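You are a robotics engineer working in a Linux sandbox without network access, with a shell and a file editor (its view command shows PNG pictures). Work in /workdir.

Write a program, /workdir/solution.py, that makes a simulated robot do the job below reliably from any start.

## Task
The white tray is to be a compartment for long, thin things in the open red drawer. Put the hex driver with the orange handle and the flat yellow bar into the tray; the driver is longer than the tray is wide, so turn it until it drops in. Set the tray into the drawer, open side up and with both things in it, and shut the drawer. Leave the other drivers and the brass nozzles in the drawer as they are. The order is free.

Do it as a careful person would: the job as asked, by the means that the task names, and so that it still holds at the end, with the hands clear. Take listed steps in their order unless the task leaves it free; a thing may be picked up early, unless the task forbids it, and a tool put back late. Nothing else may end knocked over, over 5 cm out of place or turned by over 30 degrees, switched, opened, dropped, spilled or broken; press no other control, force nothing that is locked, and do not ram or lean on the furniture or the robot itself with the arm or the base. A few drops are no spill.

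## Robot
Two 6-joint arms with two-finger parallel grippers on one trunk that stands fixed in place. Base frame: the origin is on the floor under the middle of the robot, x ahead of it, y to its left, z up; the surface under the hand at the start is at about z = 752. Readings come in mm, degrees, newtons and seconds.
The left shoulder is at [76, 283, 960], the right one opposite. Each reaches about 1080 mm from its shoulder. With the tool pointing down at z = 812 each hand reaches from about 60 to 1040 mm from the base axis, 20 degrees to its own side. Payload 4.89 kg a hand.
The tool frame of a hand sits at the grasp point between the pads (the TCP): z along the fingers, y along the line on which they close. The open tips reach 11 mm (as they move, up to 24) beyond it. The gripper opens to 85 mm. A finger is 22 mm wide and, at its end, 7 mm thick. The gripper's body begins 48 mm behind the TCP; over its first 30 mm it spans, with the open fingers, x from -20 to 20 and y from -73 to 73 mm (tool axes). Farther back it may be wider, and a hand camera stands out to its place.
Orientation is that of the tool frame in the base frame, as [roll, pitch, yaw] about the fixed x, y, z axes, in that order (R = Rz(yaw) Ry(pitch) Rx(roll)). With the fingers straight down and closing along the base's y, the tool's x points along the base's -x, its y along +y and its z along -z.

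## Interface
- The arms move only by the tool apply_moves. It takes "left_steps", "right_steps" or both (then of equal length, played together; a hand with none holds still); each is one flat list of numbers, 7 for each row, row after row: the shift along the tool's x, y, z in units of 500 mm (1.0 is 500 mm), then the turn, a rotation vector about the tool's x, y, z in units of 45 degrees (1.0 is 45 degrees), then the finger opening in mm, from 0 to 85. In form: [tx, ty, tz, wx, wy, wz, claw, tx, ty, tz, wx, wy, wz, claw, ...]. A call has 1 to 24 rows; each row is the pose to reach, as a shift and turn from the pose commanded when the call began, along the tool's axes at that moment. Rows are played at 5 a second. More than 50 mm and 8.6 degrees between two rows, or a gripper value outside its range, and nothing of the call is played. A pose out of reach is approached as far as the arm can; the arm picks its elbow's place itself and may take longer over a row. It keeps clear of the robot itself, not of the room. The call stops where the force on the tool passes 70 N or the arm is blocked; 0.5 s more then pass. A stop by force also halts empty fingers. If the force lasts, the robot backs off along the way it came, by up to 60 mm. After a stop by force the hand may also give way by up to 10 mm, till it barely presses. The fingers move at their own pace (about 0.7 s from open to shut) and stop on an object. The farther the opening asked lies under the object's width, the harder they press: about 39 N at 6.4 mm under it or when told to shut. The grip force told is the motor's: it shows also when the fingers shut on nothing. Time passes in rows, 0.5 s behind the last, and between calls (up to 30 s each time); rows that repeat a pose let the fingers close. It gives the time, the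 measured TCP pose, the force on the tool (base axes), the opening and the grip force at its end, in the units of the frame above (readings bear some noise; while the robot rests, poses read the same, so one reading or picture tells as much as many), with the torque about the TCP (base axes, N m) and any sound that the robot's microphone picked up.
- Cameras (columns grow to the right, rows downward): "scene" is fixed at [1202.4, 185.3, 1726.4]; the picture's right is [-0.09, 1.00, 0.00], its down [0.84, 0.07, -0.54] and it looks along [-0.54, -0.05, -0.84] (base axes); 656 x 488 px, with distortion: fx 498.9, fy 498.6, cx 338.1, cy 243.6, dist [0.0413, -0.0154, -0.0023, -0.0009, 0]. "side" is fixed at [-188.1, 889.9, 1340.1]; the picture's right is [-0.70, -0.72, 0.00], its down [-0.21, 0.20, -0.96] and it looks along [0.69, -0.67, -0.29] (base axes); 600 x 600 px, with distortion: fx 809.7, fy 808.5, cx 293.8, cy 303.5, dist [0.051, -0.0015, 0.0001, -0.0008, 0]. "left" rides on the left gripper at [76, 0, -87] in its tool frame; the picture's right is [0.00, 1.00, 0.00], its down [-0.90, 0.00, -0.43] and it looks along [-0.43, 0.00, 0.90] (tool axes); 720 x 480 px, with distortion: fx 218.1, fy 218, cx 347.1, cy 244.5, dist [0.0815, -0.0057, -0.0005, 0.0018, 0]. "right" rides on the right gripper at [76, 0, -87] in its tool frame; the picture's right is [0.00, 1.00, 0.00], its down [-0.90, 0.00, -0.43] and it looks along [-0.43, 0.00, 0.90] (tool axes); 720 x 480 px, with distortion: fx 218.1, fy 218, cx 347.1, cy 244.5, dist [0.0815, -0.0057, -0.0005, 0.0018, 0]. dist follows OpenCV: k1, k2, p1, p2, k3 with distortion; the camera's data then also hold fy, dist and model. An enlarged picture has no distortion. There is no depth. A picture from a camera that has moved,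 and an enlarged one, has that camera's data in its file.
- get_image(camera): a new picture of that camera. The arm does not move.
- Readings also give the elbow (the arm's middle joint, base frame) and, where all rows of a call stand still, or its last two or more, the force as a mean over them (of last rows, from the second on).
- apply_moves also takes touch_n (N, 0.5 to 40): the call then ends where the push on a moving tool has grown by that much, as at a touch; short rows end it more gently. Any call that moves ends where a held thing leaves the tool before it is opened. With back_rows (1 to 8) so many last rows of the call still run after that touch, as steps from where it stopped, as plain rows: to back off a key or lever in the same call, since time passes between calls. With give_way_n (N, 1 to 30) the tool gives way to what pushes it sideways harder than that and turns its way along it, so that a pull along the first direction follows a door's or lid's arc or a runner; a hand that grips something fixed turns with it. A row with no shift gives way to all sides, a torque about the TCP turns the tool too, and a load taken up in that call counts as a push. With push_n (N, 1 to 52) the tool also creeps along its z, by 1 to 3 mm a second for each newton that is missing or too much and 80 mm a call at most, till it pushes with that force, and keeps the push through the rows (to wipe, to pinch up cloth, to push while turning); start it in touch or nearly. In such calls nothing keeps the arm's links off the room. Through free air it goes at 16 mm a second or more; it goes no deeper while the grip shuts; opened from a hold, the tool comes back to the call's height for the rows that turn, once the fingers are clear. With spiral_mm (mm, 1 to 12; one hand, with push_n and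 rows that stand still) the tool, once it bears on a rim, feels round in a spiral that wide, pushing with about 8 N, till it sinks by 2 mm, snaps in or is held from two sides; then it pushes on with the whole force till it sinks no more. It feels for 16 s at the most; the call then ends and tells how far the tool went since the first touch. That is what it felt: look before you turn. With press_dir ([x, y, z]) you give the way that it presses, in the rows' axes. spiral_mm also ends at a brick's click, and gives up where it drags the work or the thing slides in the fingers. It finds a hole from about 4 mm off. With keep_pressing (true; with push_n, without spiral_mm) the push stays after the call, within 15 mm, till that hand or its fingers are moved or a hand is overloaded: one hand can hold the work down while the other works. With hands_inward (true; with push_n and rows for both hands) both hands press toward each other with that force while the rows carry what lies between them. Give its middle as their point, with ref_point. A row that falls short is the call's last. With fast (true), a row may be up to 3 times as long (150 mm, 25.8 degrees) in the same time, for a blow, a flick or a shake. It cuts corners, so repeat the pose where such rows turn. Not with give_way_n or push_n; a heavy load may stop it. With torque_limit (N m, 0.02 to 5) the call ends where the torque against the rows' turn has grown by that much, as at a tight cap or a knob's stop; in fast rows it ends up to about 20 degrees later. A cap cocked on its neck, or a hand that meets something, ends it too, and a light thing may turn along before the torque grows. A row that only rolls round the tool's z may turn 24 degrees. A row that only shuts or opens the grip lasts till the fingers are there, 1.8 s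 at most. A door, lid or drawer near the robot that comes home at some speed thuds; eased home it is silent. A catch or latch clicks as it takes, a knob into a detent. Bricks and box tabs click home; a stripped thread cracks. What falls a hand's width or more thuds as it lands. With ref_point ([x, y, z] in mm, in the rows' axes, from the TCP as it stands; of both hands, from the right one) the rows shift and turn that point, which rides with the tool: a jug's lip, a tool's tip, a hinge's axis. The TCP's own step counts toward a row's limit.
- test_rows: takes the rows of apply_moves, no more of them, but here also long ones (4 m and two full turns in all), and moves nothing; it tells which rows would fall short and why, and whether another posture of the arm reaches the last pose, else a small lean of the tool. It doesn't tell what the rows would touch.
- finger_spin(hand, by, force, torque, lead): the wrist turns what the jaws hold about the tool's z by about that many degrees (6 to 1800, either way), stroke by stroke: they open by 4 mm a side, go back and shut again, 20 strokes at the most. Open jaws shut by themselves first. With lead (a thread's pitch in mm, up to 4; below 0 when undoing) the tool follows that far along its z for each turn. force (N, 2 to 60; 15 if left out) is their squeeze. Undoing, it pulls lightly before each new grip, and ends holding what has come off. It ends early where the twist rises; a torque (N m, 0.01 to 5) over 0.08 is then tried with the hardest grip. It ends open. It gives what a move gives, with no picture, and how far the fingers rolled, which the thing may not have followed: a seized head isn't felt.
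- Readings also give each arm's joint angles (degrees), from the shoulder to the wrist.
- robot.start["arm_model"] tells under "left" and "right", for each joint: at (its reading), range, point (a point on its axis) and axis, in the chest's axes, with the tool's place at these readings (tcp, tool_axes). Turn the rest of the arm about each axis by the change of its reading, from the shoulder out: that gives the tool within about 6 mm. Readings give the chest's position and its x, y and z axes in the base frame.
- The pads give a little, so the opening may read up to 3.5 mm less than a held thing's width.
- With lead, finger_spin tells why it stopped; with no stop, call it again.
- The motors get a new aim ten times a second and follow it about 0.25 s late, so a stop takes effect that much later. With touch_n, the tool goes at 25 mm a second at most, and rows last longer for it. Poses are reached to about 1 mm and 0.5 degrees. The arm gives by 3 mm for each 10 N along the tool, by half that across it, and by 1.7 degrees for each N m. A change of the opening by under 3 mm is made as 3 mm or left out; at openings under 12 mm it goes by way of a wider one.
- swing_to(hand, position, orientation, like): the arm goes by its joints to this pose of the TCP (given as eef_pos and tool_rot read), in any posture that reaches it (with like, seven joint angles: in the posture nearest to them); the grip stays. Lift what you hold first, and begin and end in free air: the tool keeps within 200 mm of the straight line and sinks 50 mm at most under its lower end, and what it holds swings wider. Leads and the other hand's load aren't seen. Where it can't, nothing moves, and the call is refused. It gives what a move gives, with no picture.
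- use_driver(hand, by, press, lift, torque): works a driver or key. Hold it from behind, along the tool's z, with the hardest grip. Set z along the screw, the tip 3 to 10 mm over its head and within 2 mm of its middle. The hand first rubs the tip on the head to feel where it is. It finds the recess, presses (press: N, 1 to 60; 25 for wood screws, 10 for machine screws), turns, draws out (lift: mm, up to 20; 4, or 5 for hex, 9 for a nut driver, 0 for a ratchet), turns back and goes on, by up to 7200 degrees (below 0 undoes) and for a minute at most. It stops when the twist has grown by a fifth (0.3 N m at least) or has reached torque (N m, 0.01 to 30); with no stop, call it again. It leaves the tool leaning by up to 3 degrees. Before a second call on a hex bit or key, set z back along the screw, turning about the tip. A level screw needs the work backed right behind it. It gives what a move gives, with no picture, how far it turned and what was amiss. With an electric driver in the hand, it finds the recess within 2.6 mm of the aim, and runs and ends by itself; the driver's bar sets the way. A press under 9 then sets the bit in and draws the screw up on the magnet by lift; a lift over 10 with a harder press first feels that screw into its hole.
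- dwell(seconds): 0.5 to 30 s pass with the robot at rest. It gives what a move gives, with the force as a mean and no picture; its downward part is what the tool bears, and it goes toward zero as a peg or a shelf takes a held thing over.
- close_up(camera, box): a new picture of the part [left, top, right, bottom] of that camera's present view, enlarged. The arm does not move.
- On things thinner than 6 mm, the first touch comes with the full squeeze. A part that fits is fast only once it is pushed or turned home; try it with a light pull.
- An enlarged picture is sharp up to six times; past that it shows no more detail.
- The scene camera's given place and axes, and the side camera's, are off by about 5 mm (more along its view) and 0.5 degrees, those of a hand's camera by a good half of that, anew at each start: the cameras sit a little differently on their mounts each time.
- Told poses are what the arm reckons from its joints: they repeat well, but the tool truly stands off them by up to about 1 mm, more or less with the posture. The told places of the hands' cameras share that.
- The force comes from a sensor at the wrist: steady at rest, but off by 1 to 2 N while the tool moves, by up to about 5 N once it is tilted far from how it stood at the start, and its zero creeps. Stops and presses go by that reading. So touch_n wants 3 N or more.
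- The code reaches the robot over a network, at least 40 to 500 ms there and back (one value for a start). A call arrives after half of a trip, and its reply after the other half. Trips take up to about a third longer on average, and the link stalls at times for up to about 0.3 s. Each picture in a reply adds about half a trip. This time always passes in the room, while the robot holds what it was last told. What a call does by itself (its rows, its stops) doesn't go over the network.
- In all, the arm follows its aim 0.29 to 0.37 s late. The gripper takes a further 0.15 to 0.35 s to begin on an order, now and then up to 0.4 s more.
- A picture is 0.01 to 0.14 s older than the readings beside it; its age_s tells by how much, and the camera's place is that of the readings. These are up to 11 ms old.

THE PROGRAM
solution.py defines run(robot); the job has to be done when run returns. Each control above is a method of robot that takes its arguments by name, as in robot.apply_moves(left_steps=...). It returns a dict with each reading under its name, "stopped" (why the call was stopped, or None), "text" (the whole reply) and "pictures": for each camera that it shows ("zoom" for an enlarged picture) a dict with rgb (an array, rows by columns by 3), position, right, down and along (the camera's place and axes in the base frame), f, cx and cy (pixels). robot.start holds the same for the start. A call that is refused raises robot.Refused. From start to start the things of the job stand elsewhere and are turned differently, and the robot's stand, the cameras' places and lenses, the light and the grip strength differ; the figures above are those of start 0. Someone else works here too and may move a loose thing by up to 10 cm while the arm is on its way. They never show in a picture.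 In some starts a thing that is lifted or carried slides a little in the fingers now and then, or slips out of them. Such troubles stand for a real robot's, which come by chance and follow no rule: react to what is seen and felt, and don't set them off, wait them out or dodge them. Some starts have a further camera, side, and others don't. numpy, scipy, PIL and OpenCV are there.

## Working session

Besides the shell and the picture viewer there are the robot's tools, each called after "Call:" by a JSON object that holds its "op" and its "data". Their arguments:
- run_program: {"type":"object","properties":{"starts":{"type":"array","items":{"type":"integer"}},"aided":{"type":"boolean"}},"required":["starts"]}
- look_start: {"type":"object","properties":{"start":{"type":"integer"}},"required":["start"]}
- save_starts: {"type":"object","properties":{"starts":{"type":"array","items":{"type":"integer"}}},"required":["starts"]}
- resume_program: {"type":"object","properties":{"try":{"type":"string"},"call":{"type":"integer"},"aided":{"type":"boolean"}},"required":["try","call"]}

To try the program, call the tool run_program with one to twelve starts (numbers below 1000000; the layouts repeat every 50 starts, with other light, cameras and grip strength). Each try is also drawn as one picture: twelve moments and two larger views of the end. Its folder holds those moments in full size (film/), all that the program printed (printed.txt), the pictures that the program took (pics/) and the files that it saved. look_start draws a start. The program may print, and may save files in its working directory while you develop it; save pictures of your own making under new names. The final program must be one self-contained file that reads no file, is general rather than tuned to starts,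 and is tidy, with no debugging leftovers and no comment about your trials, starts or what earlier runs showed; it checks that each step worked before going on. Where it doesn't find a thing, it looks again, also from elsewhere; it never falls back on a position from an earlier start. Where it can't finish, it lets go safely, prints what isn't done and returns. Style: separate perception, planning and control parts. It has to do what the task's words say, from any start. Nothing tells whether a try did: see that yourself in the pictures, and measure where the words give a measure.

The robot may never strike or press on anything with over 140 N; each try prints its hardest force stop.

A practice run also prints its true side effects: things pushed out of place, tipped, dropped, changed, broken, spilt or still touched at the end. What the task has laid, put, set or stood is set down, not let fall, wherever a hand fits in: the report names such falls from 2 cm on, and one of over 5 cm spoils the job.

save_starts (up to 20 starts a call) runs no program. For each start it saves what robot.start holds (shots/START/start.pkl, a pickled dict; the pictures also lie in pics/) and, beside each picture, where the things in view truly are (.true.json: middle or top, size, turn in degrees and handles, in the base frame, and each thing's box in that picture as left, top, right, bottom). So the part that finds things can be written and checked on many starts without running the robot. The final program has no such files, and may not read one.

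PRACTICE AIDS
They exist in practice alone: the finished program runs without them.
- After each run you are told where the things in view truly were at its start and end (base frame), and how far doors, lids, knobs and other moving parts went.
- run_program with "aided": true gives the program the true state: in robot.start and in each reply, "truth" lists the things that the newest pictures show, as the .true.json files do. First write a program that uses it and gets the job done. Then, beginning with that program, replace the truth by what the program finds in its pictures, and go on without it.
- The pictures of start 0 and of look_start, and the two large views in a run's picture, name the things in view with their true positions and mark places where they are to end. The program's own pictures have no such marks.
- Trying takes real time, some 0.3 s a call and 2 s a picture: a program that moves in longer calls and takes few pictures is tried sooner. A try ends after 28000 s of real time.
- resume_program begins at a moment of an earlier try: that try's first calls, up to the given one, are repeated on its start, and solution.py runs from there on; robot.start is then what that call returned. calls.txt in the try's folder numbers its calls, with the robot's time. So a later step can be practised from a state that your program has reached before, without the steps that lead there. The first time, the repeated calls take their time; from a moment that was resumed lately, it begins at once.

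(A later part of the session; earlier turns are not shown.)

Call:
{"op": "run_program", "data": {"starts": [10,11,12,13,14,15,16,17,18,19], "aided": true}}

```text
start 10: the program ran to its end; ended at 209 s after 97 calls; force stops 0; side effects: none; picture: runs/011_start10/film.png
truly, at the start (base frame, mm): hex driver middle [871.0, 290.0, 910.0], turned -42.0 degrees; white sorting tray top [1030.0, -13.0, 903.0], turned 92.0 degrees; test bar middle [811.0, -152.0, 905.0], turned 98.0 degrees; sorting tray middle [1030.0, -13.0, 911.0], turned 92.0 degrees; inside of the third island drawer top [644.0, -33.0, 752.0], turned -90.0 degrees; third island drawer middle [586.0, -33.0, 784.0], slid to 300.0 (shut 0.0, open 312.0); brass nozzle middle [597.0, -207.0, 762.0], turned -104.0 degrees; brass nozzle middle [598.0, -153.0, 762.0], turned -84.0 degrees; brass nozzle middle [598.0, -243.0, 762.0], turned -77.0 degrees; brass nozzle middle [599.0, -114.0, 762.0], turned -76.0 degrees; hex driver middle [506.0, 87.0, 762.0], turned -78.0 degrees; brass nozzle middle [598.0, -60.0, 762.0], turned -97.0 degrees
truly, at the end (base frame, mm): hex driver middle [889.0, 61.0, 765.0], turned -78.0 degrees; test bar middle [930.0, 69.0, 760.0], turned -78.0 degrees; sorting tray middle [906.0, 65.0, 763.0], turned 102.0 degrees; third island drawer middle [886.0, -33.0, 784.0], slid to -0.0 (shut 0.0, open 312.0)
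truly, parts that move: third island drawer slides from 0 (shut) to 312 (open) mm: 300 at the start, -0 to 300 on the way, -0 at the end; white printer print head slides from -90 (shut) to 90 (open) mm: 0 at the start, 0 to 0 on the way, 0 at the end; white printer gantry slides from -100 (shut) to 10 (open) mm: -0 at the start, -0 to -0 on the way, -0 at the end; white printer model dial turns from 0 (shut) to 60 (open) degrees: -0 at the start, -0 to -0 on the way, -0 at the end; white printer bed carriage slides from -50 (shut) to 30 (open) mm: -0 at the start, -0 to -0 on the way, -0 at the end; third pull-out board slides from 0 (shut) to 300 (open) mm: 0 at the start, 0 to 0 on the way, 0 at the end; second island drawer slides from 0 (shut) to 312 (open) mm: 0 at the start, 0 to 0 on the way, 0 at the end; second pull-out board slides from 0 (shut) to 300 (open) mm: 0 at the start, 0 to 0 on the way, 0 at the end
Setback: the fingers missed the bar.
Done: both things lie in the tray, the tray is in the drawer, and the drawer is shut.
calls 97 time 209.0 cpu 18

start 11: the program ran to its end; ended at 311 s after 169 calls; force stops 0; side effects: none; picture: runs/011_start11/film.png
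truly, at the start (base frame, mm): hex driver middle [857.0, 376.0, 910.0], turned -52.0 degrees; white sorting tray top [1001.0, 72.0, 903.0], turned -86.0 degrees; test bar middle [812.0, -88.0, 905.0], turned 160.0 degrees; sorting tray middle [1001.0, 72.0, 911.0], turned -86.0 degrees; inside of the third island drawer top [594.0, -33.0, 752.0], turned -90.0 degrees; third island drawer middle [536.0, -33.0, 784.0], slid to 300.0 (shut 0.0, open 312.0); brass nozzle middle [548.0, -243.0, 762.0], turned -77.0 degrees; brass nozzle middle [547.0, -207.0, 762.0], turned -104.0 degrees; brass nozzle middle [548.0, -153.0, 762.0], turned -84.0 degrees; white printer model dial middle [1015.0, -275.0, 940.0], turned to -0.0 degrees (shut 0.0, open 60.0); brass nozzle middle [549.0, -114.0, 762.0], turned -76.0 degrees; brass nozzle middle [548.0, -60.0, 762.0], turned -97.0 degrees; white printer gantry middle [1058.0, -425.0, 1232.0], slid to -0.0 (shut -100.0, open 10.0); white printer print head middle [1055.0, -425.0, 1249.0], slid to 0.0 (shut -90.0, open 90.0); white printer bed carriage middle [1073.0, -425.0, 1021.0], slid to -0.0 (shut -50.0, open 30.0); white printer build plate middle [1073.0, -425.0, 1057.0], turned -90.0 degrees
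truly, at the end (base frame, mm): hex driver middle [830.0, 62.0, 765.0], turned -74.0 degrees; test bar middle [878.0, 72.0, 760.0], turned 101.0 degrees; sorting tray middle [852.0, 65.0, 763.0], turned -78.0 degrees; third island drawer middle [836.0, -33.0, 784.0], slid to -0.0 (shut 0.0, open 312.0)
truly, parts that move: third island drawer slides from 0 (shut) to 312 (open) mm: 300 at the start, -0 to 300 on the way, -0 at the end; white printer model dial turns from 0 (shut) to 60 (open) degrees: -0 at the start, -0 to -0 on the way, -0 at the end; white printer gantry slides from -100 (shut) to 10 (open) mm: -0 at the start, -0 to -0 on the way, -0 at the end; white printer print head slides from -90 (shut) to 90 (open) mm: 0 at the start, 0 to 0 on the way, 0 at the end; white printer bed carriage slides from -50 (shut) to 30 (open) mm: -0 at the start, -0 to -0 on the way, -0 at the end; third pull-out board slides from 0 (shut) to 300 (open) mm: 0 at the start, 0 to 0 on the way, 0 at the end; second island drawer slides from 0 (shut) to 312 (open) mm: 0 at the start, 0 to 0 on the way, 0 at the end; second pull-out board slides from 0 (shut) to 300 (open) mm: 0 at the start, 0 to 0 on the way, 0 at the end
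Setback: the tray does not go down into its place.
Setback: the tray does not go down into its place.
Setback: the bar cannot be taken as planned.
Setback: the left hand did not get through (stopped in row 4 (left hand): the held thing left the tool; the commanded pose is now the measured one).
Done: both things lie in the tray, the tray is in the drawer, and the drawer is shut.
calls 169 time 311.0 cpu 29

start 12: the program ran to its end; ended at 218 s after 87 calls; force stops 0; side effects: none; picture: runs/011_start12/film.png
truly, at the start (base frame, mm): hex driver middle [849.0, 193.0, 910.0], turned -64.0 degrees; white sorting tray top [1011.0, 71.0, 903.0], turned 75.0 degrees; test bar middle [803.0, -222.0, 905.0], turned -95.0 degrees; sorting tray middle [1011.0, 71.0, 911.0], turned 75.0 degrees; inside of the third island drawer top [644.0, 17.0, 752.0], turned -90.0 degrees; third island drawer middle [586.0, 17.0, 784.0], slid to 300.0 (shut 0.0, open 312.0); brass nozzle middle [598.0, -193.0, 762.0], turned -77.0 degrees; brass nozzle middle [597.0, -157.0, 762.0], turned -104.0 degrees; brass nozzle middle [598.0, -103.0, 762.0], turned -84.0 degrees; brass nozzle middle [599.0, -64.0, 762.0], turned -76.0 degrees; brass nozzle middle [598.0, -10.0, 762.0], turned -97.0 degrees; hex driver middle [506.0, 137.0, 762.0], turned -78.0 degrees
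truly, at the end (base frame, mm): hex driver middle [890.0, 110.0, 765.0], turned -78.0 degrees; test bar middle [936.0, 101.0, 760.0], turned -78.0 degrees; sorting tray middle [908.0, 110.0, 763.0], turned 102.0 degrees; third island drawer middle [886.0, 17.0, 784.0], slid to -0.0 (shut 0.0, open 312.0)
truly, parts that move: third island drawer slides from 0 (shut) to 312 (open) mm: 300 at the start, -0 to 300 on the way, -0 at the end; white printer gantry slides from -100 (shut) to 10 (open) mm: -0 at the start, -0 to -0 on the way, -0 at the end; white printer bed carriage slides from -50 (shut) to 30 (open) mm: -0 at the start, -0 to -0 on the way, -0 at the end; white printer model dial turns from 0 (shut) to 60 (open) degrees: -0 at the start, -0 to -0 on the way, -0 at the end; third pull-out board slides from 0 (shut) to 300 (open) mm: 0 at the start, 0 to 0 on the way, 0 at the end; second island drawer slides from 0 (shut) to 312 (open) mm: 0 at the start, 0 to 0 on the way, 0 at the end; fourth island drawer slides from 0 (shut) to 312 (open) mm: 0 at the start, 0 to 0 on the way, 0 at the end
Done: both things lie in the tray, the tray is in the drawer, and the drawer is shut.
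calls 87 time 217.7 cpu 17

start 13: the program ran to its end; ended at 175 s after 68 calls; force stops 0; side effects: none; picture: runs/011_start13/film.png
truly, at the start (base frame, mm): hex driver middle [874.0, 393.0, 910.0], turned -133.0 degrees; white sorting tray top [873.0, 33.0, 903.0], turned -26.0 degrees; test bar middle [805.0, -121.0, 905.0], turned 46.0 degrees; sorting tray middle [873.0, 33.0, 911.0], turned -26.0 degrees; inside of the third island drawer top [594.0, -33.0, 752.0], turned -90.0 degrees; third island drawer middle [536.0, -33.0, 784.0], slid to 300.0 (shut 0.0, open 312.0); brass nozzle middle [547.0, -207.0, 762.0], turned -104.0 degrees; brass nozzle middle [548.0, -153.0, 762.0], turned -84.0 degrees; brass nozzle middle [548.0, -243.0, 762.0], turned -77.0 degrees; brass nozzle middle [549.0, -114.0, 762.0], turned -76.0 degrees; brass nozzle middle [548.0, -60.0, 762.0], turned -97.0 degrees
truly, at the end (base frame, mm): hex driver middle [835.0, 68.0, 765.0], turned 102.0 degrees; test bar middle [876.0, 77.0, 760.0], turned -78.0 degrees; sorting tray middle [852.0, 69.0, 763.0], turned -78.0 degrees; third island drawer middle [836.0, -33.0, 784.0], slid to -0.0 (shut 0.0, open 312.0)
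truly, parts that move: third island drawer slides from 0 (shut) to 312 (open) mm: 300 at the start, -0 to 300 on the way, -0 at the end; white printer model dial turns from 0 (shut) to 60 (open) degrees: -0 at the start, -0 to -0 on the way, -0 at the end; white printer print head slides from -90 (shut) to 90 (open) mm: 0 at the start, 0 to 0 on the way, 0 at the end; white printer gantry slides from -100 (shut) to 10 (open) mm: -0 at the start, -0 to -0 on the way, -0 at the end; white printer bed carriage slides from -50 (shut) to 30 (open) mm: -0 at the start, -0 to -0 on the way, -0 at the end; second island drawer slides from 0 (shut) to 312 (open) mm: 0 at the start, 0 to 0 on the way, 0 at the end; second pull-out board slides from 0 (shut) to 300 (open) mm: 0 at the start, 0 to 0 on the way, 0 at the end; third pull-out board slides from 0 (shut) to 300 (open) mm: 0 at the start, 0 to 0 on the way, 0 at the end
Done: both things lie in the tray, the tray is in the drawer, and the drawer is shut.
calls 68 time 174.7 cpu 12

start 14: the program ran to its end; ended at 230 s after 92 calls; force stops 0; side effects: none; picture: runs/011_start14/film.png
truly, at the start (base frame, mm): hex driver middle [771.0, 233.0, 910.0], turned 9.0 degrees; white sorting tray top [871.0, 24.0, 903.0], turned 53.0 degrees; test bar middle [1025.0, 42.0, 905.0], turned 107.0 degrees; sorting tray middle [871.0, 24.0, 911.0], turned 53.0 degrees; inside of the third island drawer top [594.0, -33.0, 752.0], turned -90.0 degrees; third island drawer middle [536.0, -33.0, 784.0], slid to 300.0 (shut 0.0, open 312.0); brass nozzle middle [548.0, -243.0, 762.0], turned -77.0 degrees; brass nozzle middle [547.0, -207.0, 762.0], turned -104.0 degrees; brass nozzle middle [548.0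, -153.0, 762.0], turned -84.0 degrees; brass nozzle middle [549.0, -114.0, 762.0], turned -76.0 degrees; hex driver middle [647.0, 82.0, 762.0], turned -77.0 degrees; hex driver middle [456.0, 87.0, 762.0], turned -78.0 degrees; brass nozzle middle [548.0, -60.0, 762.0], turned -97.0 degrees
truly, at the end (base frame, mm): hex driver middle [852.0, 90.0, 765.0], turned 105.0 degrees; test bar middle [830.0, 87.0, 760.0], turned -85.0 degrees; sorting tray middle [847.0, 92.0, 763.0], turned 102.0 degrees; third island drawer middle [836.0, -33.0, 784.0], slid to -0.0 (shut 0.0, open 312.0)
truly, parts that move: third island drawer slides from 0 (shut) to 312 (open) mm: 300 at the start, -0 to 300 on the way, -0 at the end; white printer print head slides from -90 (shut) to 90 (open) mm: 0 at the start, 0 to 0 on the way, 0 at the end; white printer gantry slides from -100 (shut) to 10 (open) mm: -0 at the start, -0 to -0 on the way, -0 at the end; white printer model dial turns from 0 (shut) to 60 (open) degrees: -0 at the start, -0 to -0 on the way, -0 at the end; white printer bed carriage slides from -50 (shut) to 30 (open) mm: -0 at the start, -0 to -0 on the way, -0 at the end; second island drawer slides from 0 (shut) to 312 (open) mm: 0 at the start, 0 to 0 on the way, 0 at the end; third pull-out board slides from 0 (shut) to 300 (open) mm: 0 at the start, 0 to 0 on the way, 0 at the end; second pull-out board slides from 0 (shut) to 300 (open) mm: 0 at the start, 0 to 0 on the way, 0 at the end
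Setback: the left hand did not get through (stopped in row 8 (left hand): the held thing left the tool; the commanded pose is now the measured one).
Done: both things lie in the tray, the tray is in the drawer, and the drawer is shut.
calls 92 time 229.7 cpu 20

start 15: the program ran to its end; ended at 180 s after 77 calls; force stops 0; side effects: none; picture: runs/011_start15/film.png
truly, at the start (base frame, mm): hex driver middle [641.0, 134.0, 910.0], turned 178.0 degrees; white sorting tray top [794.0, -12.0, 903.0], turned -155.0 degrees; test bar middle [799.0, -326.0, 905.0], turned -167.0 degrees; sorting tray middle [794.0, -12.0, 911.0], turned -155.0 degrees; inside of the third island drawer top [494.0, -33.0, 752.0], turned -90.0 degrees; third island drawer middle [436.0, -33.0, 784.0], slid to 300.0 (shut 0.0, open 312.0); brass nozzle middle [448.0, -243.0, 762.0], turned -77.0 degrees; brass nozzle middle [447.0, -207.0, 762.0], turned -104.0 degrees; hex driver middle [547.0, 82.0, 762.0], turned -77.0 degrees; white printer model dial middle [915.0, -275.0, 940.0], turned to -0.0 degrees (shut 0.0, open 60.0); brass nozzle middle [448.0, -153.0, 762.0], turned -84.0 degrees; printed cube middle [880.0, 205.0, 914.0], turned 0.0 degrees; white printer gantry middle [958.0, -425.0, 1232.0], slid to -0.0 (shut -100.0, open 10.0); white printer print head middle [955.0, -425.0, 1249.0], slid to 0.0 (shut -90.0, open 90.0); white printer bed carriage middle [973.0, -425.0, 1021.0], slid to -0.0 (shut -50.0, open 30.0); white printer build plate middle [973.0, -425.0, 1057.0], turned -90.0 degrees
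truly, at the end (base frame, mm): hex driver middle [737.0, 67.0, 765.0], turned -78.0 degrees; test bar middle [778.0, 74.0, 760.0], turned -79.0 degrees; sorting tray middle [753.0, 73.0, 763.0], turned -78.0 degrees; third island drawer middle [736.0, -33.0, 784.0], slid to -0.0 (shut 0.0, open 312.0)
truly, parts that move: third island drawer slides from 0 (shut) to 312 (open) mm: 300 at the start, -0 to 300 on the way, -0 at the end; white printer model dial turns from 0 (shut) to 60 (open) degrees: -0 at the start, -0 to -0 on the way, -0 at the end; white printer gantry slides from -100 (shut) to 10 (open) mm: -0 at the start, -0 to -0 on the way, -0 at the end; white printer print head slides from -90 (shut) to 90 (open) mm: 0 at the start, 0 to 0 on the way, 0 at the end; white printer bed carriage slides from -50 (shut) to 30 (open) mm: -0 at the start, -0 to -0 on the way, -0 at the end; third pull-out board slides from 0 (shut) to 300 (open) mm: 0 at the start, 0 to 0 on the way, 0 at the end; fourth island drawer slides from 0 (shut) to 312 (open) mm: 0 at the start, 0 to 0 on the way, 0 at the end; white printer load and eject button slides from 0 (shut) to 3 (open) mm: -0 at the start, -0 to -0 on the way, -0 at the end
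Setback: the fingers met something above the bar.
Done: both things lie in the tray, the tray is in the drawer, and the drawer is shut.
calls 77 time 180.2 cpu 16

start 16: the program ran to its end; ended at 193 s after 95 calls; force stops 0; side effects: none; picture: runs/011_start16/film.png
truly, at the start (base frame, mm): hex driver middle [749.0, 294.0, 910.0], turned 52.0 degrees; white sorting tray top [982.0, -62.0, 903.0], turned 21.0 degrees; test bar middle [726.0, -186.0, 905.0], turned -19.0 degrees; sorting tray middle [982.0, -62.0, 911.0], turned 21.0 degrees; inside of the third island drawer top [594.0, -33.0, 752.0], turned -90.0 degrees; third island drawer middle [536.0, -33.0, 784.0], slid to 300.0 (shut 0.0, open 312.0); brass nozzle middle [547.0, -207.0, 762.0], turned -104.0 degrees; brass nozzle middle [548.0, -243.0, 762.0], turned -77.0 degrees; brass nozzle middle [548.0, -153.0, 762.0], turned -84.0 degrees; hex driver middle [456.0, 87.0, 762.0], turned -78.0 degrees; brass nozzle middle [549.0, -114.0, 762.0], turned -76.0 degrees
truly, at the end (base frame, mm): hex driver middle [838.0, 64.0, 765.0], turned 102.0 degrees; test bar middle [880.0, 72.0, 760.0], turned 101.0 degrees; sorting tray middle [855.0, 70.0, 763.0], turned 102.0 degrees; third island drawer middle [836.0, -33.0, 784.0], slid to -0.0 (shut 0.0, open 312.0)
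truly, parts that move: third island drawer slides from 0 (shut) to 312 (open) mm: 300 at the start, -0 to 300 on the way, -0 at the end; white printer print head slides from -90 (shut) to 90 (open) mm: 0 at the start, 0 to 0 on the way, 0 at the end; white printer gantry slides from -100 (shut) to 10 (open) mm: -0 at the start, -0 to -0 on the way, -0 at the end; white printer model dial turns from 0 (shut) to 60 (open) degrees: -0 at the start, -0 to -0 on the way, -0 at the end; white printer bed carriage slides from -50 (shut) to 30 (open) mm: -0 at the start, -0 to -0 on the way, -0 at the end; third pull-out board slides from 0 (shut) to 300 (open) mm: 0 at the start, 0 to 0 on the way, 0 at the end; second island drawer slides from 0 (shut) to 312 (open) mm: 0 at the start, 0 to 0 on the way, 0 at the end; second pull-out board slides from 0 (shut) to 300 (open) mm: 0 at the start, 0 to 0 on the way, 0 at the end
Setback: the left hand did not get through (stopped in row 4 (left hand): the held thing left the tool; the commanded pose is now the measured one).
Done: both things lie in the tray, the tray is in the drawer, and the drawer is shut.
calls 95 time 192.6 cpu 18

start 17: the program ran to its end; ended at 162 s after 71 calls; force stops 0; side effects: none; picture: runs/011_start17/film.png
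truly, at the start (base frame, mm): hex driver middle [944.0, 99.0, 910.0], turned -66.0 degrees; white sorting tray top [748.0, 62.0, 903.0], turned 164.0 degrees; test bar middle [774.0, -301.0, 905.0], turned -21.0 degrees; sorting tray middle [748.0, 62.0, 911.0], turned 164.0 degrees; inside of the third island drawer top [544.0, -33.0, 752.0], turned -90.0 degrees; third island drawer middle [486.0, -33.0, 784.0], slid to 300.0 (shut 0.0, open 312.0); hex driver middle [597.0, 82.0, 762.0], turned -77.0 degrees; hex driver middle [406.0, 87.0, 762.0], turned -78.0 degrees; brass nozzle middle [498.0, -243.0, 762.0], turned -77.0 degrees; brass nozzle middle [497.0, -207.0, 762.0], turned -104.0 degrees; brass nozzle middle [498.0, -153.0, 762.0], turned -84.0 degrees
truly, at the end (base frame, mm): hex driver middle [788.0, 70.0, 765.0], turned 101.0 degrees; test bar middle [829.0, 77.0, 760.0], turned 100.0 degrees; sorting tray middle [804.0, 78.0, 763.0], turned -78.0 degrees; third island drawer middle [786.0, -33.0, 784.0], slid to -0.0 (shut 0.0, open 312.0)
truly, parts that move: third island drawer slides from 0 (shut) to 312 (open) mm: 300 at the start, -0 to 300 on the way, -0 at the end; white printer gantry slides from -100 (shut) to 10 (open) mm: -0 at the start, -0 to -0 on the way, -0 at the end; white printer print head slides from -90 (shut) to 90 (open) mm: 0 at the start, 0 to 0 on the way, 0 at the end; white printer model dial turns from 0 (shut) to 60 (open) degrees: -0 at the start, -0 to -0 on the way, -0 at the end; white printer bed carriage slides from -50 (shut) to 30 (open) mm: -0 at the start, -0 to -0 on the way, -0 at the end; third pull-out board slides from 0 (shut) to 300 (open) mm: 0 at the start, 0 to 0 on the way, 0 at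 the end; second island drawer slides from 0 (shut) to 312 (open) mm: 0 at the start, 0 to 0 on the way, 0 at the end; white printer home button slides from 0 (shut) to 3 (open) mm: -0 at the start, -0 to -0 on the way, -0 at the end
Done: both things lie in the tray, the tray is in the drawer, and the drawer is shut.
calls 71 time 162.4 cpu 13

start 18: the program ran to its end; ended at 152 s after 69 calls; force stops 0; side effects: none; picture: runs/011_start18/film.png
truly, at the start (base frame, mm): hex driver middle [845.0, 409.0, 910.0], turned -64.0 degrees; white sorting tray top [780.0, -12.0, 903.0], turned -100.0 degrees; test bar middle [914.0, -223.0, 905.0], turned 139.0 degrees; sorting tray middle [780.0, -12.0, 911.0], turned -100.0 degrees; inside of the third island drawer top [594.0, -33.0, 752.0], turned -90.0 degrees; third island drawer middle [536.0, -33.0, 784.0], slid to 300.0 (shut 0.0, open 312.0); brass nozzle middle [548.0, -153.0, 762.0], turned -84.0 degrees; brass nozzle middle [549.0, -114.0, 762.0], turned -76.0 degrees; brass nozzle middle [547.0, -207.0, 762.0], turned -104.0 degrees; brass nozzle middle [548.0, -243.0, 762.0], turned -77.0 degrees; brass nozzle middle [548.0, -60.0, 762.0], turned -97.0 degrees; hex driver middle [456.0, 87.0, 762.0], turned -78.0 degrees; hex driver middle [647.0, 82.0, 762.0], turned -77.0 degrees
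truly, at the end (base frame, mm): hex driver middle [870.0, 83.0, 765.0], turned -78.0 degrees; test bar middle [828.0, 73.0, 760.0], turned 102.0 degrees; sorting tray middle [852.0, 79.0, 763.0], turned -78.0 degrees; third island drawer middle [836.0, -33.0, 784.0], slid to -0.0 (shut 0.0, open 312.0)
truly, parts that move: third island drawer slides from 0 (shut) to 312 (open) mm: 300 at the start, -0 to 300 on the way, -0 at the end; white printer gantry slides from -100 (shut) to 10 (open) mm: -0 at the start, -0 to -0 on the way, -0 at the end; white printer model dial turns from 0 (shut) to 60 (open) degrees: -0 at the start, -0 to -0 on the way, -0 at the end; white printer bed carriage slides from -50 (shut) to 30 (open) mm: -0 at the start, -0 to -0 on the way, -0 at the end; second island drawer slides from 0 (shut) to 312 (open) mm: 0 at the start, 0 to 0 on the way, 0 at the end; second pull-out board slides from 0 (shut) to 300 (open) mm: 0 at the start, 0 to 0 on the way, 0 at the end; third pull-out board slides from 0 (shut) to 300 (open) mm: 0 at the start, 0 to 0 on the way, 0 at the end; fourth island drawer slides from 0 (shut) to 312 (open) mm: 0 at the start, 0 to 0 on the way, 0 at the end
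Done: both things lie in the tray, the tray is in the drawer, and the drawer is shut.
calls 69 time 151.8 cpu 13

start 19: the program ran to its end; ended at 158 s after 66 calls; force stops 0; side effects: none; picture: runs/011_start19/film.png
truly, at the start (base frame, mm): hex driver middle [781.0, 380.0, 910.0], turned 6.0 degrees; white sorting tray top [772.0, 204.0, 903.0], turned -31.0 degrees; test bar middle [794.0, -66.0, 905.0], turned -100.0 degrees; sorting tray middle [772.0, 204.0, 911.0], turned -31.0 degrees; inside of the third island drawer top [594.0, -33.0, 752.0], turned -90.0 degrees; third island drawer middle [536.0, -33.0, 784.0], slid to 300.0 (shut 0.0, open 312.0); brass nozzle middle [547.0, -207.0, 762.0], turned -104.0 degrees; brass nozzle middle [548.0, -243.0, 762.0], turned -77.0 degrees; brass nozzle middle [548.0, -153.0, 762.0], turned -84.0 degrees; hex driver middle [647.0, 82.0, 762.0], turned -77.0 degrees; brass nozzle middle [549.0, -114.0, 762.0], turned -76.0 degrees; hex driver middle [456.0, 87.0, 762.0], turned -78.0 degrees; brass nozzle middle [548.0, -60.0, 762.0], turned -97.0 degrees
truly, at the end (base frame, mm): hex driver middle [858.0, 101.0, 765.0], turned -78.0 degrees; test bar middle [816.0, 91.0, 760.0], turned -78.0 degrees; sorting tray middle [841.0, 98.0, 763.0], turned -78.0 degrees; third island drawer middle [836.0, -33.0, 784.0], slid to -0.0 (shut 0.0, open 312.0)
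truly, parts that move: third island drawer slides from 0 (shut) to 312 (open) mm: 300 at the start, -0 to 300 on the way, -0 at the end; white printer gantry slides from -100 (shut) to 10 (open) mm: -0 at the start, -0 to -0 on the way, -0 at the end; white printer model dial turns from 0 (shut) to 60 (open) degrees: -0 at the start, -0 to -0 on the way, -0 at the end; white printer bed carriage slides from -50 (shut) to 30 (open) mm: -0 at the start, -0 to -0 on the way, -0 at the end; second island drawer slides from 0 (shut) to 312 (open) mm: 0 at the start, 0 to 0 on the way, 0 at the end; second pull-out board slides from 0 (shut) to 300 (open) mm: 0 at the start, 0 to 0 on the way, 0 at the end; third pull-out board slides from 0 (shut) to 300 (open) mm: 0 at the start, 0 to 0 on the way, 0 at the end
Done: both things lie in the tray, the tray is in the drawer, and the drawer is shut.
calls 66 time 157.9 cpu 12
```

```bash
cd /workdir; grep -v "shift\|search.*none" runs/011_start11/log.txt | cut -c1-150 | sed -n '12,100p'
```

```text
   #9 settle bar [812.3 -88.9 905. ] yaw 159.5 tilt 0.0  ERR [-0.6  0.8  0. ] yaw -0.5 tt 0 sc 1.00 sh 1.00
   #12 search bar [811.6 -86.8 905. ] yaw 159.5 tilt 0.0  ERR [ 0.8 -1.   0. ] yaw -0.5 tt 0 sc 1.00 sh 1.00
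   #13 settle bar [812.  -87.5 905. ] yaw 159.5 tilt 0.0  ERR [ 0.2 -0.5  0. ] yaw -0.5 tt 0 sc 0.99 sh 1.00
   clutter [(457, 541, 31, 30), (474, 438, 26, 7), (524, 351, 16, 15), (467, 291, 28, 17), (473, 103, 25, 17)]
MOVE #13 t26.5 left tray -> bench tilt 24 skew 12 cant 0 at [-4. 58.] open 28 bal 1 cost 34
   #16 settle tray [1000.5   72.4  911. ] yaw 94.2 tilt 0.0  ERR [0.4 0.5 0. ] yaw 0.2 tt 0 sc 1.00 sh 0.84
   #21 in hand tray [996.8  83.9 946.3] yaw 106.3 tilt 0.5  ERR [ 0.9 -0.1  0.3] yaw 0.3 tt 1 moved [ 0.1  0.7 -0.1]
   #23 in hand tray [873.  115.4 946.8] yaw 94.0 tilt 0.4  ERR [0.5 1.  0.8] yaw -0.0 tt 0 moved [-0.2 -0.2  0.4]
   #25 t56.1 left [814.5, 118.0, 931.1] F [0.6, 0.6, 0.9] gap 3.0 ['stopped in row 3 (left hand): TOUCH']
   #25 lower True [0.  0.3 0.4]
   #28 settle tray [872.8 116.1 911. ] yaw 94.5 tilt 0.0  ERR [0.1 0.2 0. ] yaw 0.5 tt 0 sc 1.00 sh 0.77
MOVE #28 t59.8 left driver -> tray tilt 0 skew 0 cant 0 at [-24.   0.] open 37 bal 1 cost 0
   #31 settle driver [857.4 375.1 910. ] yaw -51.7 tilt 0.0  ERR [ 1.  -0.2  0. ] yaw 0.3 tt 0 sc 0.98 sh 1.00
   #36 in hand driver [858.1 374.6 944.3] yaw -51.5 tilt 0.4  ERR [ 1.8 -0.1 -1.7] yaw 0.5 tt 0 moved [ 0.4 -0.5 -1. ]
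   #38 in hand driver [854.8 114.5 950.3] yaw -85.7 tilt 0.3  ERR [ 1.5 -0.3 -0.7] yaw 0.3 tt 0 moved [ 0.1  0.1 -0.1]
   #38 settle tray [873.5 114.8 911. ] yaw 94.4 tilt 0.0  ERR [-1.3 -0.4  0. ] yaw 0.4 tt 0 sc 0.99 sh 0.62
   #40 t83.5 left [854.5, 138.3, 928.4] F [0.2, 0.2, 1.9] gap 19.2 ['stopped in row 3 (left hand): TOUCH']
   #40 lower True [-0.4  0.4 -1.3]
   #43 settle tray [874.  114.6 911. ] yaw 94.5 tilt 0.0  ERR [-1.4 -0.8  0. ] yaw 0.5 tt 0 sc 1.00 sh 0.65
   #43 settle driver [856.4 114.6 913. ] yaw -85.6 tilt 0.0  ERR [0.4 0.4 0. ] yaw 0.4 tt 0 sc 0.98 sh 1.00
MOVE #43 t87.0 left bar -> tray tilt 12 skew 0 cant 0 at [-2.  0.] open 34 bal 1 cost 6
   #45 settle bar [813.5 -88.6 905. ] yaw 159.5 tilt 0.0  ERR [-1.6  0.1  0. ] yaw -0.5 tt 0 sc 1.00 sh 1.00
   #50 in hand bar [813.1 -89.7 940.9] yaw 159.6 tilt 0.2  ERR [-2.3 -0.1 -0.1] yaw -0.4 tt 1 moved [ 0.1  0.2 -0.6]
   #52 in hand bar [899.1 115.9 943.5] yaw 94.4 tilt 0.2  ERR [-2.1  0.  -0.5] yaw 0.4 tt 1 moved [-0.6  0.3 -0.7]
   #52 settle tray [873.1 114.7 911. ] yaw 94.4 tilt 0.0  ERR [-1.3  0.   0. ] yaw 0.4 tt 0 sc 0.98 sh 0.68
   #54 t107.6 left [898.3, 120.3, 930.9] F [0.2, 0.1, 1.1] gap 15.9 ['stopped in row 3 (left hand): TOUCH']
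   #54 lower True [ 0.1 -0.2 -0.8]
   #57 settle tray [873.2 114.8 911. ] yaw 94.3 tilt 0.0  ERR [-1.3 -0.1  0. ] yaw 0.3 tt 0 sc 1.00 sh 0.72
   #57 settle bar [898.1 115.6 908. ] yaw 94.4 tilt 0.0  ERR [-3.4  0.1  0. ] yaw 0.4 tt 0 sc 0.92 sh 1.00
MOVE #57 t110.9 left tray -> drawer tilt 0 skew 0 cant 0 at [ 0. 58.] open 21 bal 1 cost 10
   #60 settle tray [873.1 115.9 911. ] yaw 94.5 tilt 0.0  ERR [-0.1 -0.1  0. ] yaw 0.5 tt 0 sc 1.00 sh 0.80
   #60 settle driver [855.8 116.8 913. ] yaw -85.4 tilt 0.0  ERR [-1.8 -0.1  0. ] yaw 0.6 tt 0 sc 0.96 sh 0.55
   #60 settle bar [895.4 117.3 915. ] yaw 92.2 tilt 3.3  ERR [-2.   2.7  6.9] yaw -1.8 tt 0 sc 0.93 sh 1.00
   #65 in hand tray [872.  116.3 948.3] yaw 94.6 tilt 0.9  ERR [0.3 1.  1.2] yaw -0.4 tt 0 moved [0.2 1.  1.1]
   #67 in hand tray [551.7  65.6 794.8] yaw 101.4 tilt 6.2  ERR [0.5 1.5 4.8] yaw -0.6 tt 4 moved [-0.6  2.1 -3.8]
   #69 in hand tray [551.8  64.9 799. ] yaw 101.9 tilt 0.2  ERR [0.4 2.2 5. ] yaw -0.1 tt 4 moved [-0.3 -0.4  0.1]
   #71 t140.5 left [495.0, 51.3, 787.3] F [0.5, -0.2, 1.1] gap 3.3 ['stopped in row 3 (left hand): TOUCH']
   #72 lower False [-0.1  0.  35.3]
   #73 in hand tray [551.8  65.7 798.1] yaw 101.9 tilt 0.3  ERR [0.2 2.2 5.1] yaw -0.1 tt 4 moved [ 0.5 -0.1 -0.1]
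   #75 t146.5 left [495.4, 50.9, 787.1] F [0.5, 0.2, 0.9] gap 3.3 ['stopped in row 3 (left hand): TOUCH']
   #76 lower False [ 0.2 -0.1 35.8]
   #77 in hand tray [551.9  64.9 798.6] yaw 102.0 tilt 0.3  ERR [0.4 2.1 4.6] yaw 0.0 tt 4 moved [-0.2  0.1 -0. ]
   #79 t152.5 left [495.3, 51.2, 787.2] F [0.0, 0.0, 1.9] gap 3.3 ['stopped in row 3 (left hand): TOUCH']
   #80 lower False [-0.3 -0.  35.4]
   #81 in hand tray [551.5  65.3 798.4] yaw 102.0 tilt 0.3  ERR [-0.3  1.6  4.4] yaw 0.0 tt 4 moved [-0.  0. -0.]
   #83 t158.5 left [495.5, 51.0, 787.4] F [1.1, -0.1, 0.9] gap 3.3 ['stopped in row 3 (left hand): TOUCH']
   #84 lower False [-0.7 -0.3 36.1]
   #85 in hand tray [551.   65.4 799.1] yaw 102.4 tilt 0.2  ERR [-0.1  2.1  5.1] yaw 0.4 tt 4 moved [ 0.2  0.1 -0.1]
   #87 t164.5 left [495.3, 50.9, 787.4] F [-0.5, -0.1, 2.1] gap 3.3 ['stopped in row 3 (left hand): TOUCH']
   #88 lower False [ 0.2 -0.1 36.4]
   #89 in hand tray [551.8  65.  799.5] yaw 101.9 tilt 0.3  ERR [0.5 2.1 4.5] yaw -0.1 tt 4 moved [-0.1  0.2  0.1]
   #90 in hand tray [552.   65.1 798.2] yaw 102.0 tilt 1.2  ERR [0.5 1.8 4.3] yaw -0.0 tt 4 moved [-0.5  2.8 -3.9]
   #92 in hand tray [774.4  67.2 944. ] yaw 102.6 tilt 2.8  ERR [0.2 0.7 5. ] yaw 0.6 tt 3 moved [-0.6 -1.  -2. ]
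   #94 t175.1 left [714.6, 51.1, 938.6] F [0.0, -0.5, 1.4] gap 3.3 ['stopped in row 2 (left hand): TOUCH']
   #95 lower False [ 0.2 -0.3 36. ]
   #96 in hand tray [773.4  65.4 945.7] yaw 101.7 tilt 1.3  ERR [0.5 0.6 4.7] yaw 0.7 tt 4 moved [-0.  -0.5 -0.6]
   #98 t180.8 left [713.8, 51.3, 938.4] F [0.7, -0.5, 2.4] gap 3.3 ['stopped in row 3 (left hand): TOUCH']
   #99 lower False [ 0.3 -0.5 36.9]
   #100 in hand tray [772.8  65.2 947.7] yaw 101.8 tilt 0.2  ERR [0.2 0.2 5.6] yaw -0.2 tt 5 moved [ 0.3  0.3 -0.3]
   #102 t186.4 left [714.0, 50.4, 938.5] F [0.6, -0.5, 2.1] gap 3.3 ['stopped in row 3 (left hand): TOUCH']
   #103 lower False [ 0.5  0.2 35.8]
   #104 in hand tray [773.4  66.  946.5] yaw 102.3 tilt 0.4  ERR [0.1 0.6 5.5] yaw 0.3 tt 5 moved [-0.3 -0.1 -0.2]
   #106 t192.1 left [714.1, 50.7, 938.3] F [0.2, 0.1, 1.8] gap 3.3 ['stopped in row 2 (left hand): TOUCH']
   #107 lower False [-0.9 -0.4 35.9]
   #108 in hand tray [772.2  65.5 947.1] yaw 101.9 tilt 0.2  ERR [0.7 0.6 5.1] yaw -0.1 tt 5 moved [ 0.3 -0.3 -0.1]
   #110 t197.7 left [713.8, 50.2, 938.3] F [-0.5, 0.3, 2.1] gap 3.3 ['stopped in row 3 (left hand): TOUCH']
   #111 lower False [-0.3 -0.  36.5]
   #112 in hand tray [772.1  65.1 947.4] yaw 101.8 tilt 0.2  ERR [0.3 0.9 5.4] yaw -0.2 tt 5 moved [-0.2  0.4  0.1]
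   #114 t203.3 left [713.5, 51.1, 938.5] F [0.8, -0.2, 1.6] gap 3.3 ['stopped in row 3 (left hand): TOUCH']
   #115 lower False [-0.2 -0.5 35.8]
   #116 in hand tray [773.2  65.4 946.8] yaw 101.9 tilt 0.1  ERR [ 0.3 -0.2  4.8] yaw -0.1 tt 5 moved [ 0.2 -0.7  0. ]
Setback: the tray does not go down into its place.
   #117 t207.7 left [713.9, 50.4, 938.5] F [0.8, -0.5, 1.2] gap 3.3 ['stopped in row 2 (left hand): TOUCH']
Setback: the tray does not go down into its place.
   #121 search tray [773.9  65.1 911. ] yaw 101.6 tilt 0.0  ERR [0.1 0.1 0. ] yaw -0.4 tt 0 sc 1.00 sh 1.00
   #122 settle tray [773.6  65.2 911. ] yaw 101.7 tilt 0.0  ERR [0.3 0.4 0. ] yaw -0.3 tt 0 sc 1.00 sh 1.00
   #124 search driver [756.3  63.2 913. ] yaw -78.4 tilt 0.0  ERR [-0.1  0.3  0. ] yaw -0.4 tt 0 sc 0.99 sh 1.00
   #125 settle driver [756.2  63.  913. ] yaw -78.3 tilt 0.0  ERR [0.  0.2 0. ] yaw -0.3 tt 0 sc 0.99 sh 1.00
MOVE #125 t217.0 left bar -> tray tilt 12 skew 0 cant 0 at [-2.  0.] open 34 bal 1 cost 7
   #127 settle bar none
   #128 search bar [796.1  71.4 908. ] yaw 101.7 tilt 0.0  ERR [-0.4  1.   0. ] yaw -0.3 tt 0 sc 0.98 sh 1.00
Setback: the bar cannot be taken as planned.
MOVE #128 t221.4 left tray -> drawer tilt 0 skew 0 cant 0 at [ 0. 58.] open 21 bal 1 cost 10
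   #130 settle tray [773.4  65.3 911. ] yaw 101.8 tilt 0.0  ERR [0.5 0.5 0. ] yaw -0.2 tt 0 sc 1.00 sh 0.81
   #130 settle driver [755.9  64.2 913. ] yaw -78.2 tilt 0.0  ERR [-1.2  0.2  0. ] yaw -0.2 tt 0 sc 0.96 sh 0.55
   #130 settle bar [797.2  72.2 908. ] yaw 101.8 tilt 0.0  ERR [ 0.2 -0.3  0. ] yaw -0.2 tt 0 sc 0.86 sh 1.00
   #134 t234.3 left [716.6, 53.4, 964.8] F [-0.4, 0.1, 0.3] gap 0.0 ['stopped in row 4 (left hand): the held thing left the tool; the commanded pose i
Setback: the left hand did not get through (stopped in row 4 (left hand): the held thing left the tool; the commanded pose is now the measured one).
   #138 search tray [772.3  64.9 911. ] yaw 101.7 tilt 0.0  ERR [-0.2 -0.2  0. ] yaw -0.3 tt 0 sc 1.00 sh 1.00
```

```bash
cd /workdir; for s in 10 14 15 16; do echo == $s; grep -B4 -A4 Setback runs/011_start$s/log.txt | grep -v shift | cut -c1-150; done; grep -h "sound\|thud" runs/01[01]*/log.txt | cut -c1-220
```

```text
== 10
   #45 settle tray [838.9  39.6 911. ] yaw 91.2 tilt 0.0  ERR [-0.4  1.1  0. ] yaw 0.2 tt 0 sc 1.00 sh 0.65
   #45 settle driver [821.7  40.1 913. ] yaw -88.5 tilt 0.0  ERR [-0.1 -1.3  0. ] yaw 0.5 tt 0 sc 0.95 sh 1.00
MOVE #45 t90.5 right bar -> tray tilt 24 skew 0 cant 0 at [4. 0.] open 34 bal 1 cost 12
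   #48 settle bar [ 811. -152.  905.] yaw 97.5 tilt 0.0  ERR [-0. -0.  0.] yaw -0.5 tt 0 sc 1.00 sh 1.00
Setback: the fingers missed the bar.
   #55 search bar [ 897.9 -169.1  905. ] yaw 107.7 tilt 0.0  ERR [-0.7  1.4  0. ] yaw -0.3 tt 0 sc 1.00 sh 1.00
   #56 settle bar [ 897.5 -168.9  905. ] yaw 107.6 tilt 0.0  ERR [-0.4  1.7  0. ] yaw -0.4 tt 0 sc 0.99 sh 1.00
MOVE #56 t112.2 right bar -> tray tilt 24 skew 0 cant 0 at [-4.  0.] open 34 bal 1 cost 19
== 14
   #43 settle driver [884.6  11.2 913. ] yaw 53.2 tilt 0.0  ERR [ 0.4 -1.7  0. ] yaw 0.2 tt 0 sc 0.94 sh 1.00
   #43 settle bar [853.8  38.1 908. ] yaw -127.3 tilt 0.0  ERR [-0.3  1.9  0. ] yaw -0.3 tt 0 sc 1.00 sh 0.74
   #48 in hand tray [872.9  22.4 948.2] yaw 53.3 tilt 0.6  ERR [ 0.  -1.1  1.2] yaw 0.3 tt 0 moved [ 0.2 -0.8  1.3]
   #49 t114.5 left [609.0, 52.4, 963.5] F [0.2, 0.4, -0.3] gap 0.0 ['stopped in row 8 (left hand): the held thing left the tool; the commanded pose is
Setback: the left hand did not get through (stopped in row 8 (left hand): the held thing left the tool; the commanded pose is now the measured one).
   #53 search tray [734.2  39.7 911. ] yaw 75.0 tilt 0.0  ERR [-1.2 -0.5  0. ] yaw 0.0 tt 0 sc 0.95 sh 0.94
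   #55 search tray [735.3  39.4 911. ] yaw 75.0 tilt 0.0  ERR [-1.2 -1.7  0. ] yaw -0.0 tt 0 sc 1.00 sh 1.00
== 15
   #27 settle driver [786.2   1.3 913. ] yaw -154.9 tilt 0.0  ERR [-0.8  1.1  0. ] yaw 0.1 tt 0 sc 0.96 sh 1.00
MOVE #27 t59.2 right bar -> bench tilt 24 skew 0 cant 0 at [-39.   0.] open 34 bal 0 cost 34
   #30 settle bar [ 800. -325.  905.] yaw 13.0 tilt 0.0  ERR [1.2 0.7 0. ] yaw 0.0 tt 0 sc 0.92 sh 1.00
   #32 t73.9 right [749.8, -337.0, 935.5] F [-0.2, 1.3, 1.4] gap 34.1 ['stopped in row 3 (right hand): TOUCH']
Setback: the fingers met something above the bar.
   #36 search bar [ 739.7 -368.5  905. ] yaw 10.7 tilt 0.0  ERR [ 0.6 -0.6  0. ] yaw -0.3 tt 0 sc 1.00 sh 0.86
   #37 settle bar [ 738.9 -368.4  905. ] yaw 10.6 tilt 0.0  ERR [-0.1 -0.4  0. ] yaw -0.4 tt 0 sc 1.00 sh 0.86
MOVE #37 t81.7 right bar -> tray tilt 12 skew 24 cant 0 at [2. 1.] open 46 bal 1 cost 37
== 16
   #27 settle tray [856.7 -65.6 911. ] yaw 20.7 tilt 0.0  ERR [ 0.1 -1.7  0. ] yaw -0.3 tt 0 sc 1.00 sh 0.93
MOVE #27 t52.1 left driver -> tray tilt 12 skew 0 cant 0 at [-22.   0.] open 37 bal 1 cost 6
   #30 settle driver [749.3 294.4 910. ] yaw 52.3 tilt 0.0  ERR [0.5 0.  0. ] yaw 0.3 tt 0 sc 0.98 sh 1.00
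   #34 t68.5 left [732.8, 272.4, 963.3] F [0.0, 0.4, -0.9] gap 0.0 ['stopped in row 4 (left hand): the held thing left the tool; the commanded pose is
Setback: the left hand did not get through (stopped in row 4 (left hand): the held thing left the tool; the commanded pose is now the measured one).
   #38 search driver [740.2 311.7 910. ] yaw 58.3 tilt 0.0  ERR [-0.1 -0.3  0. ] yaw 0.3 tt 90 sc 1.00 sh 1.00
   #39 settle driver [740.5 312.  910. ] yaw 58.3 tilt 0.0  ERR [ 0.2 -0.5  0. ] yaw 0.3 tt 90 sc 1.00 sh 1.00
MOVE #39 t74.4 left driver -> tray tilt 12 skew 0 cant 0 at [-22.   0.] open 37 bal 1 cost 6
   #97 t221.0 left [609.0, -34.9, 864.6] F [-6.6, 0.8, 0.7] gap 0.0 ['heard: thud']
```

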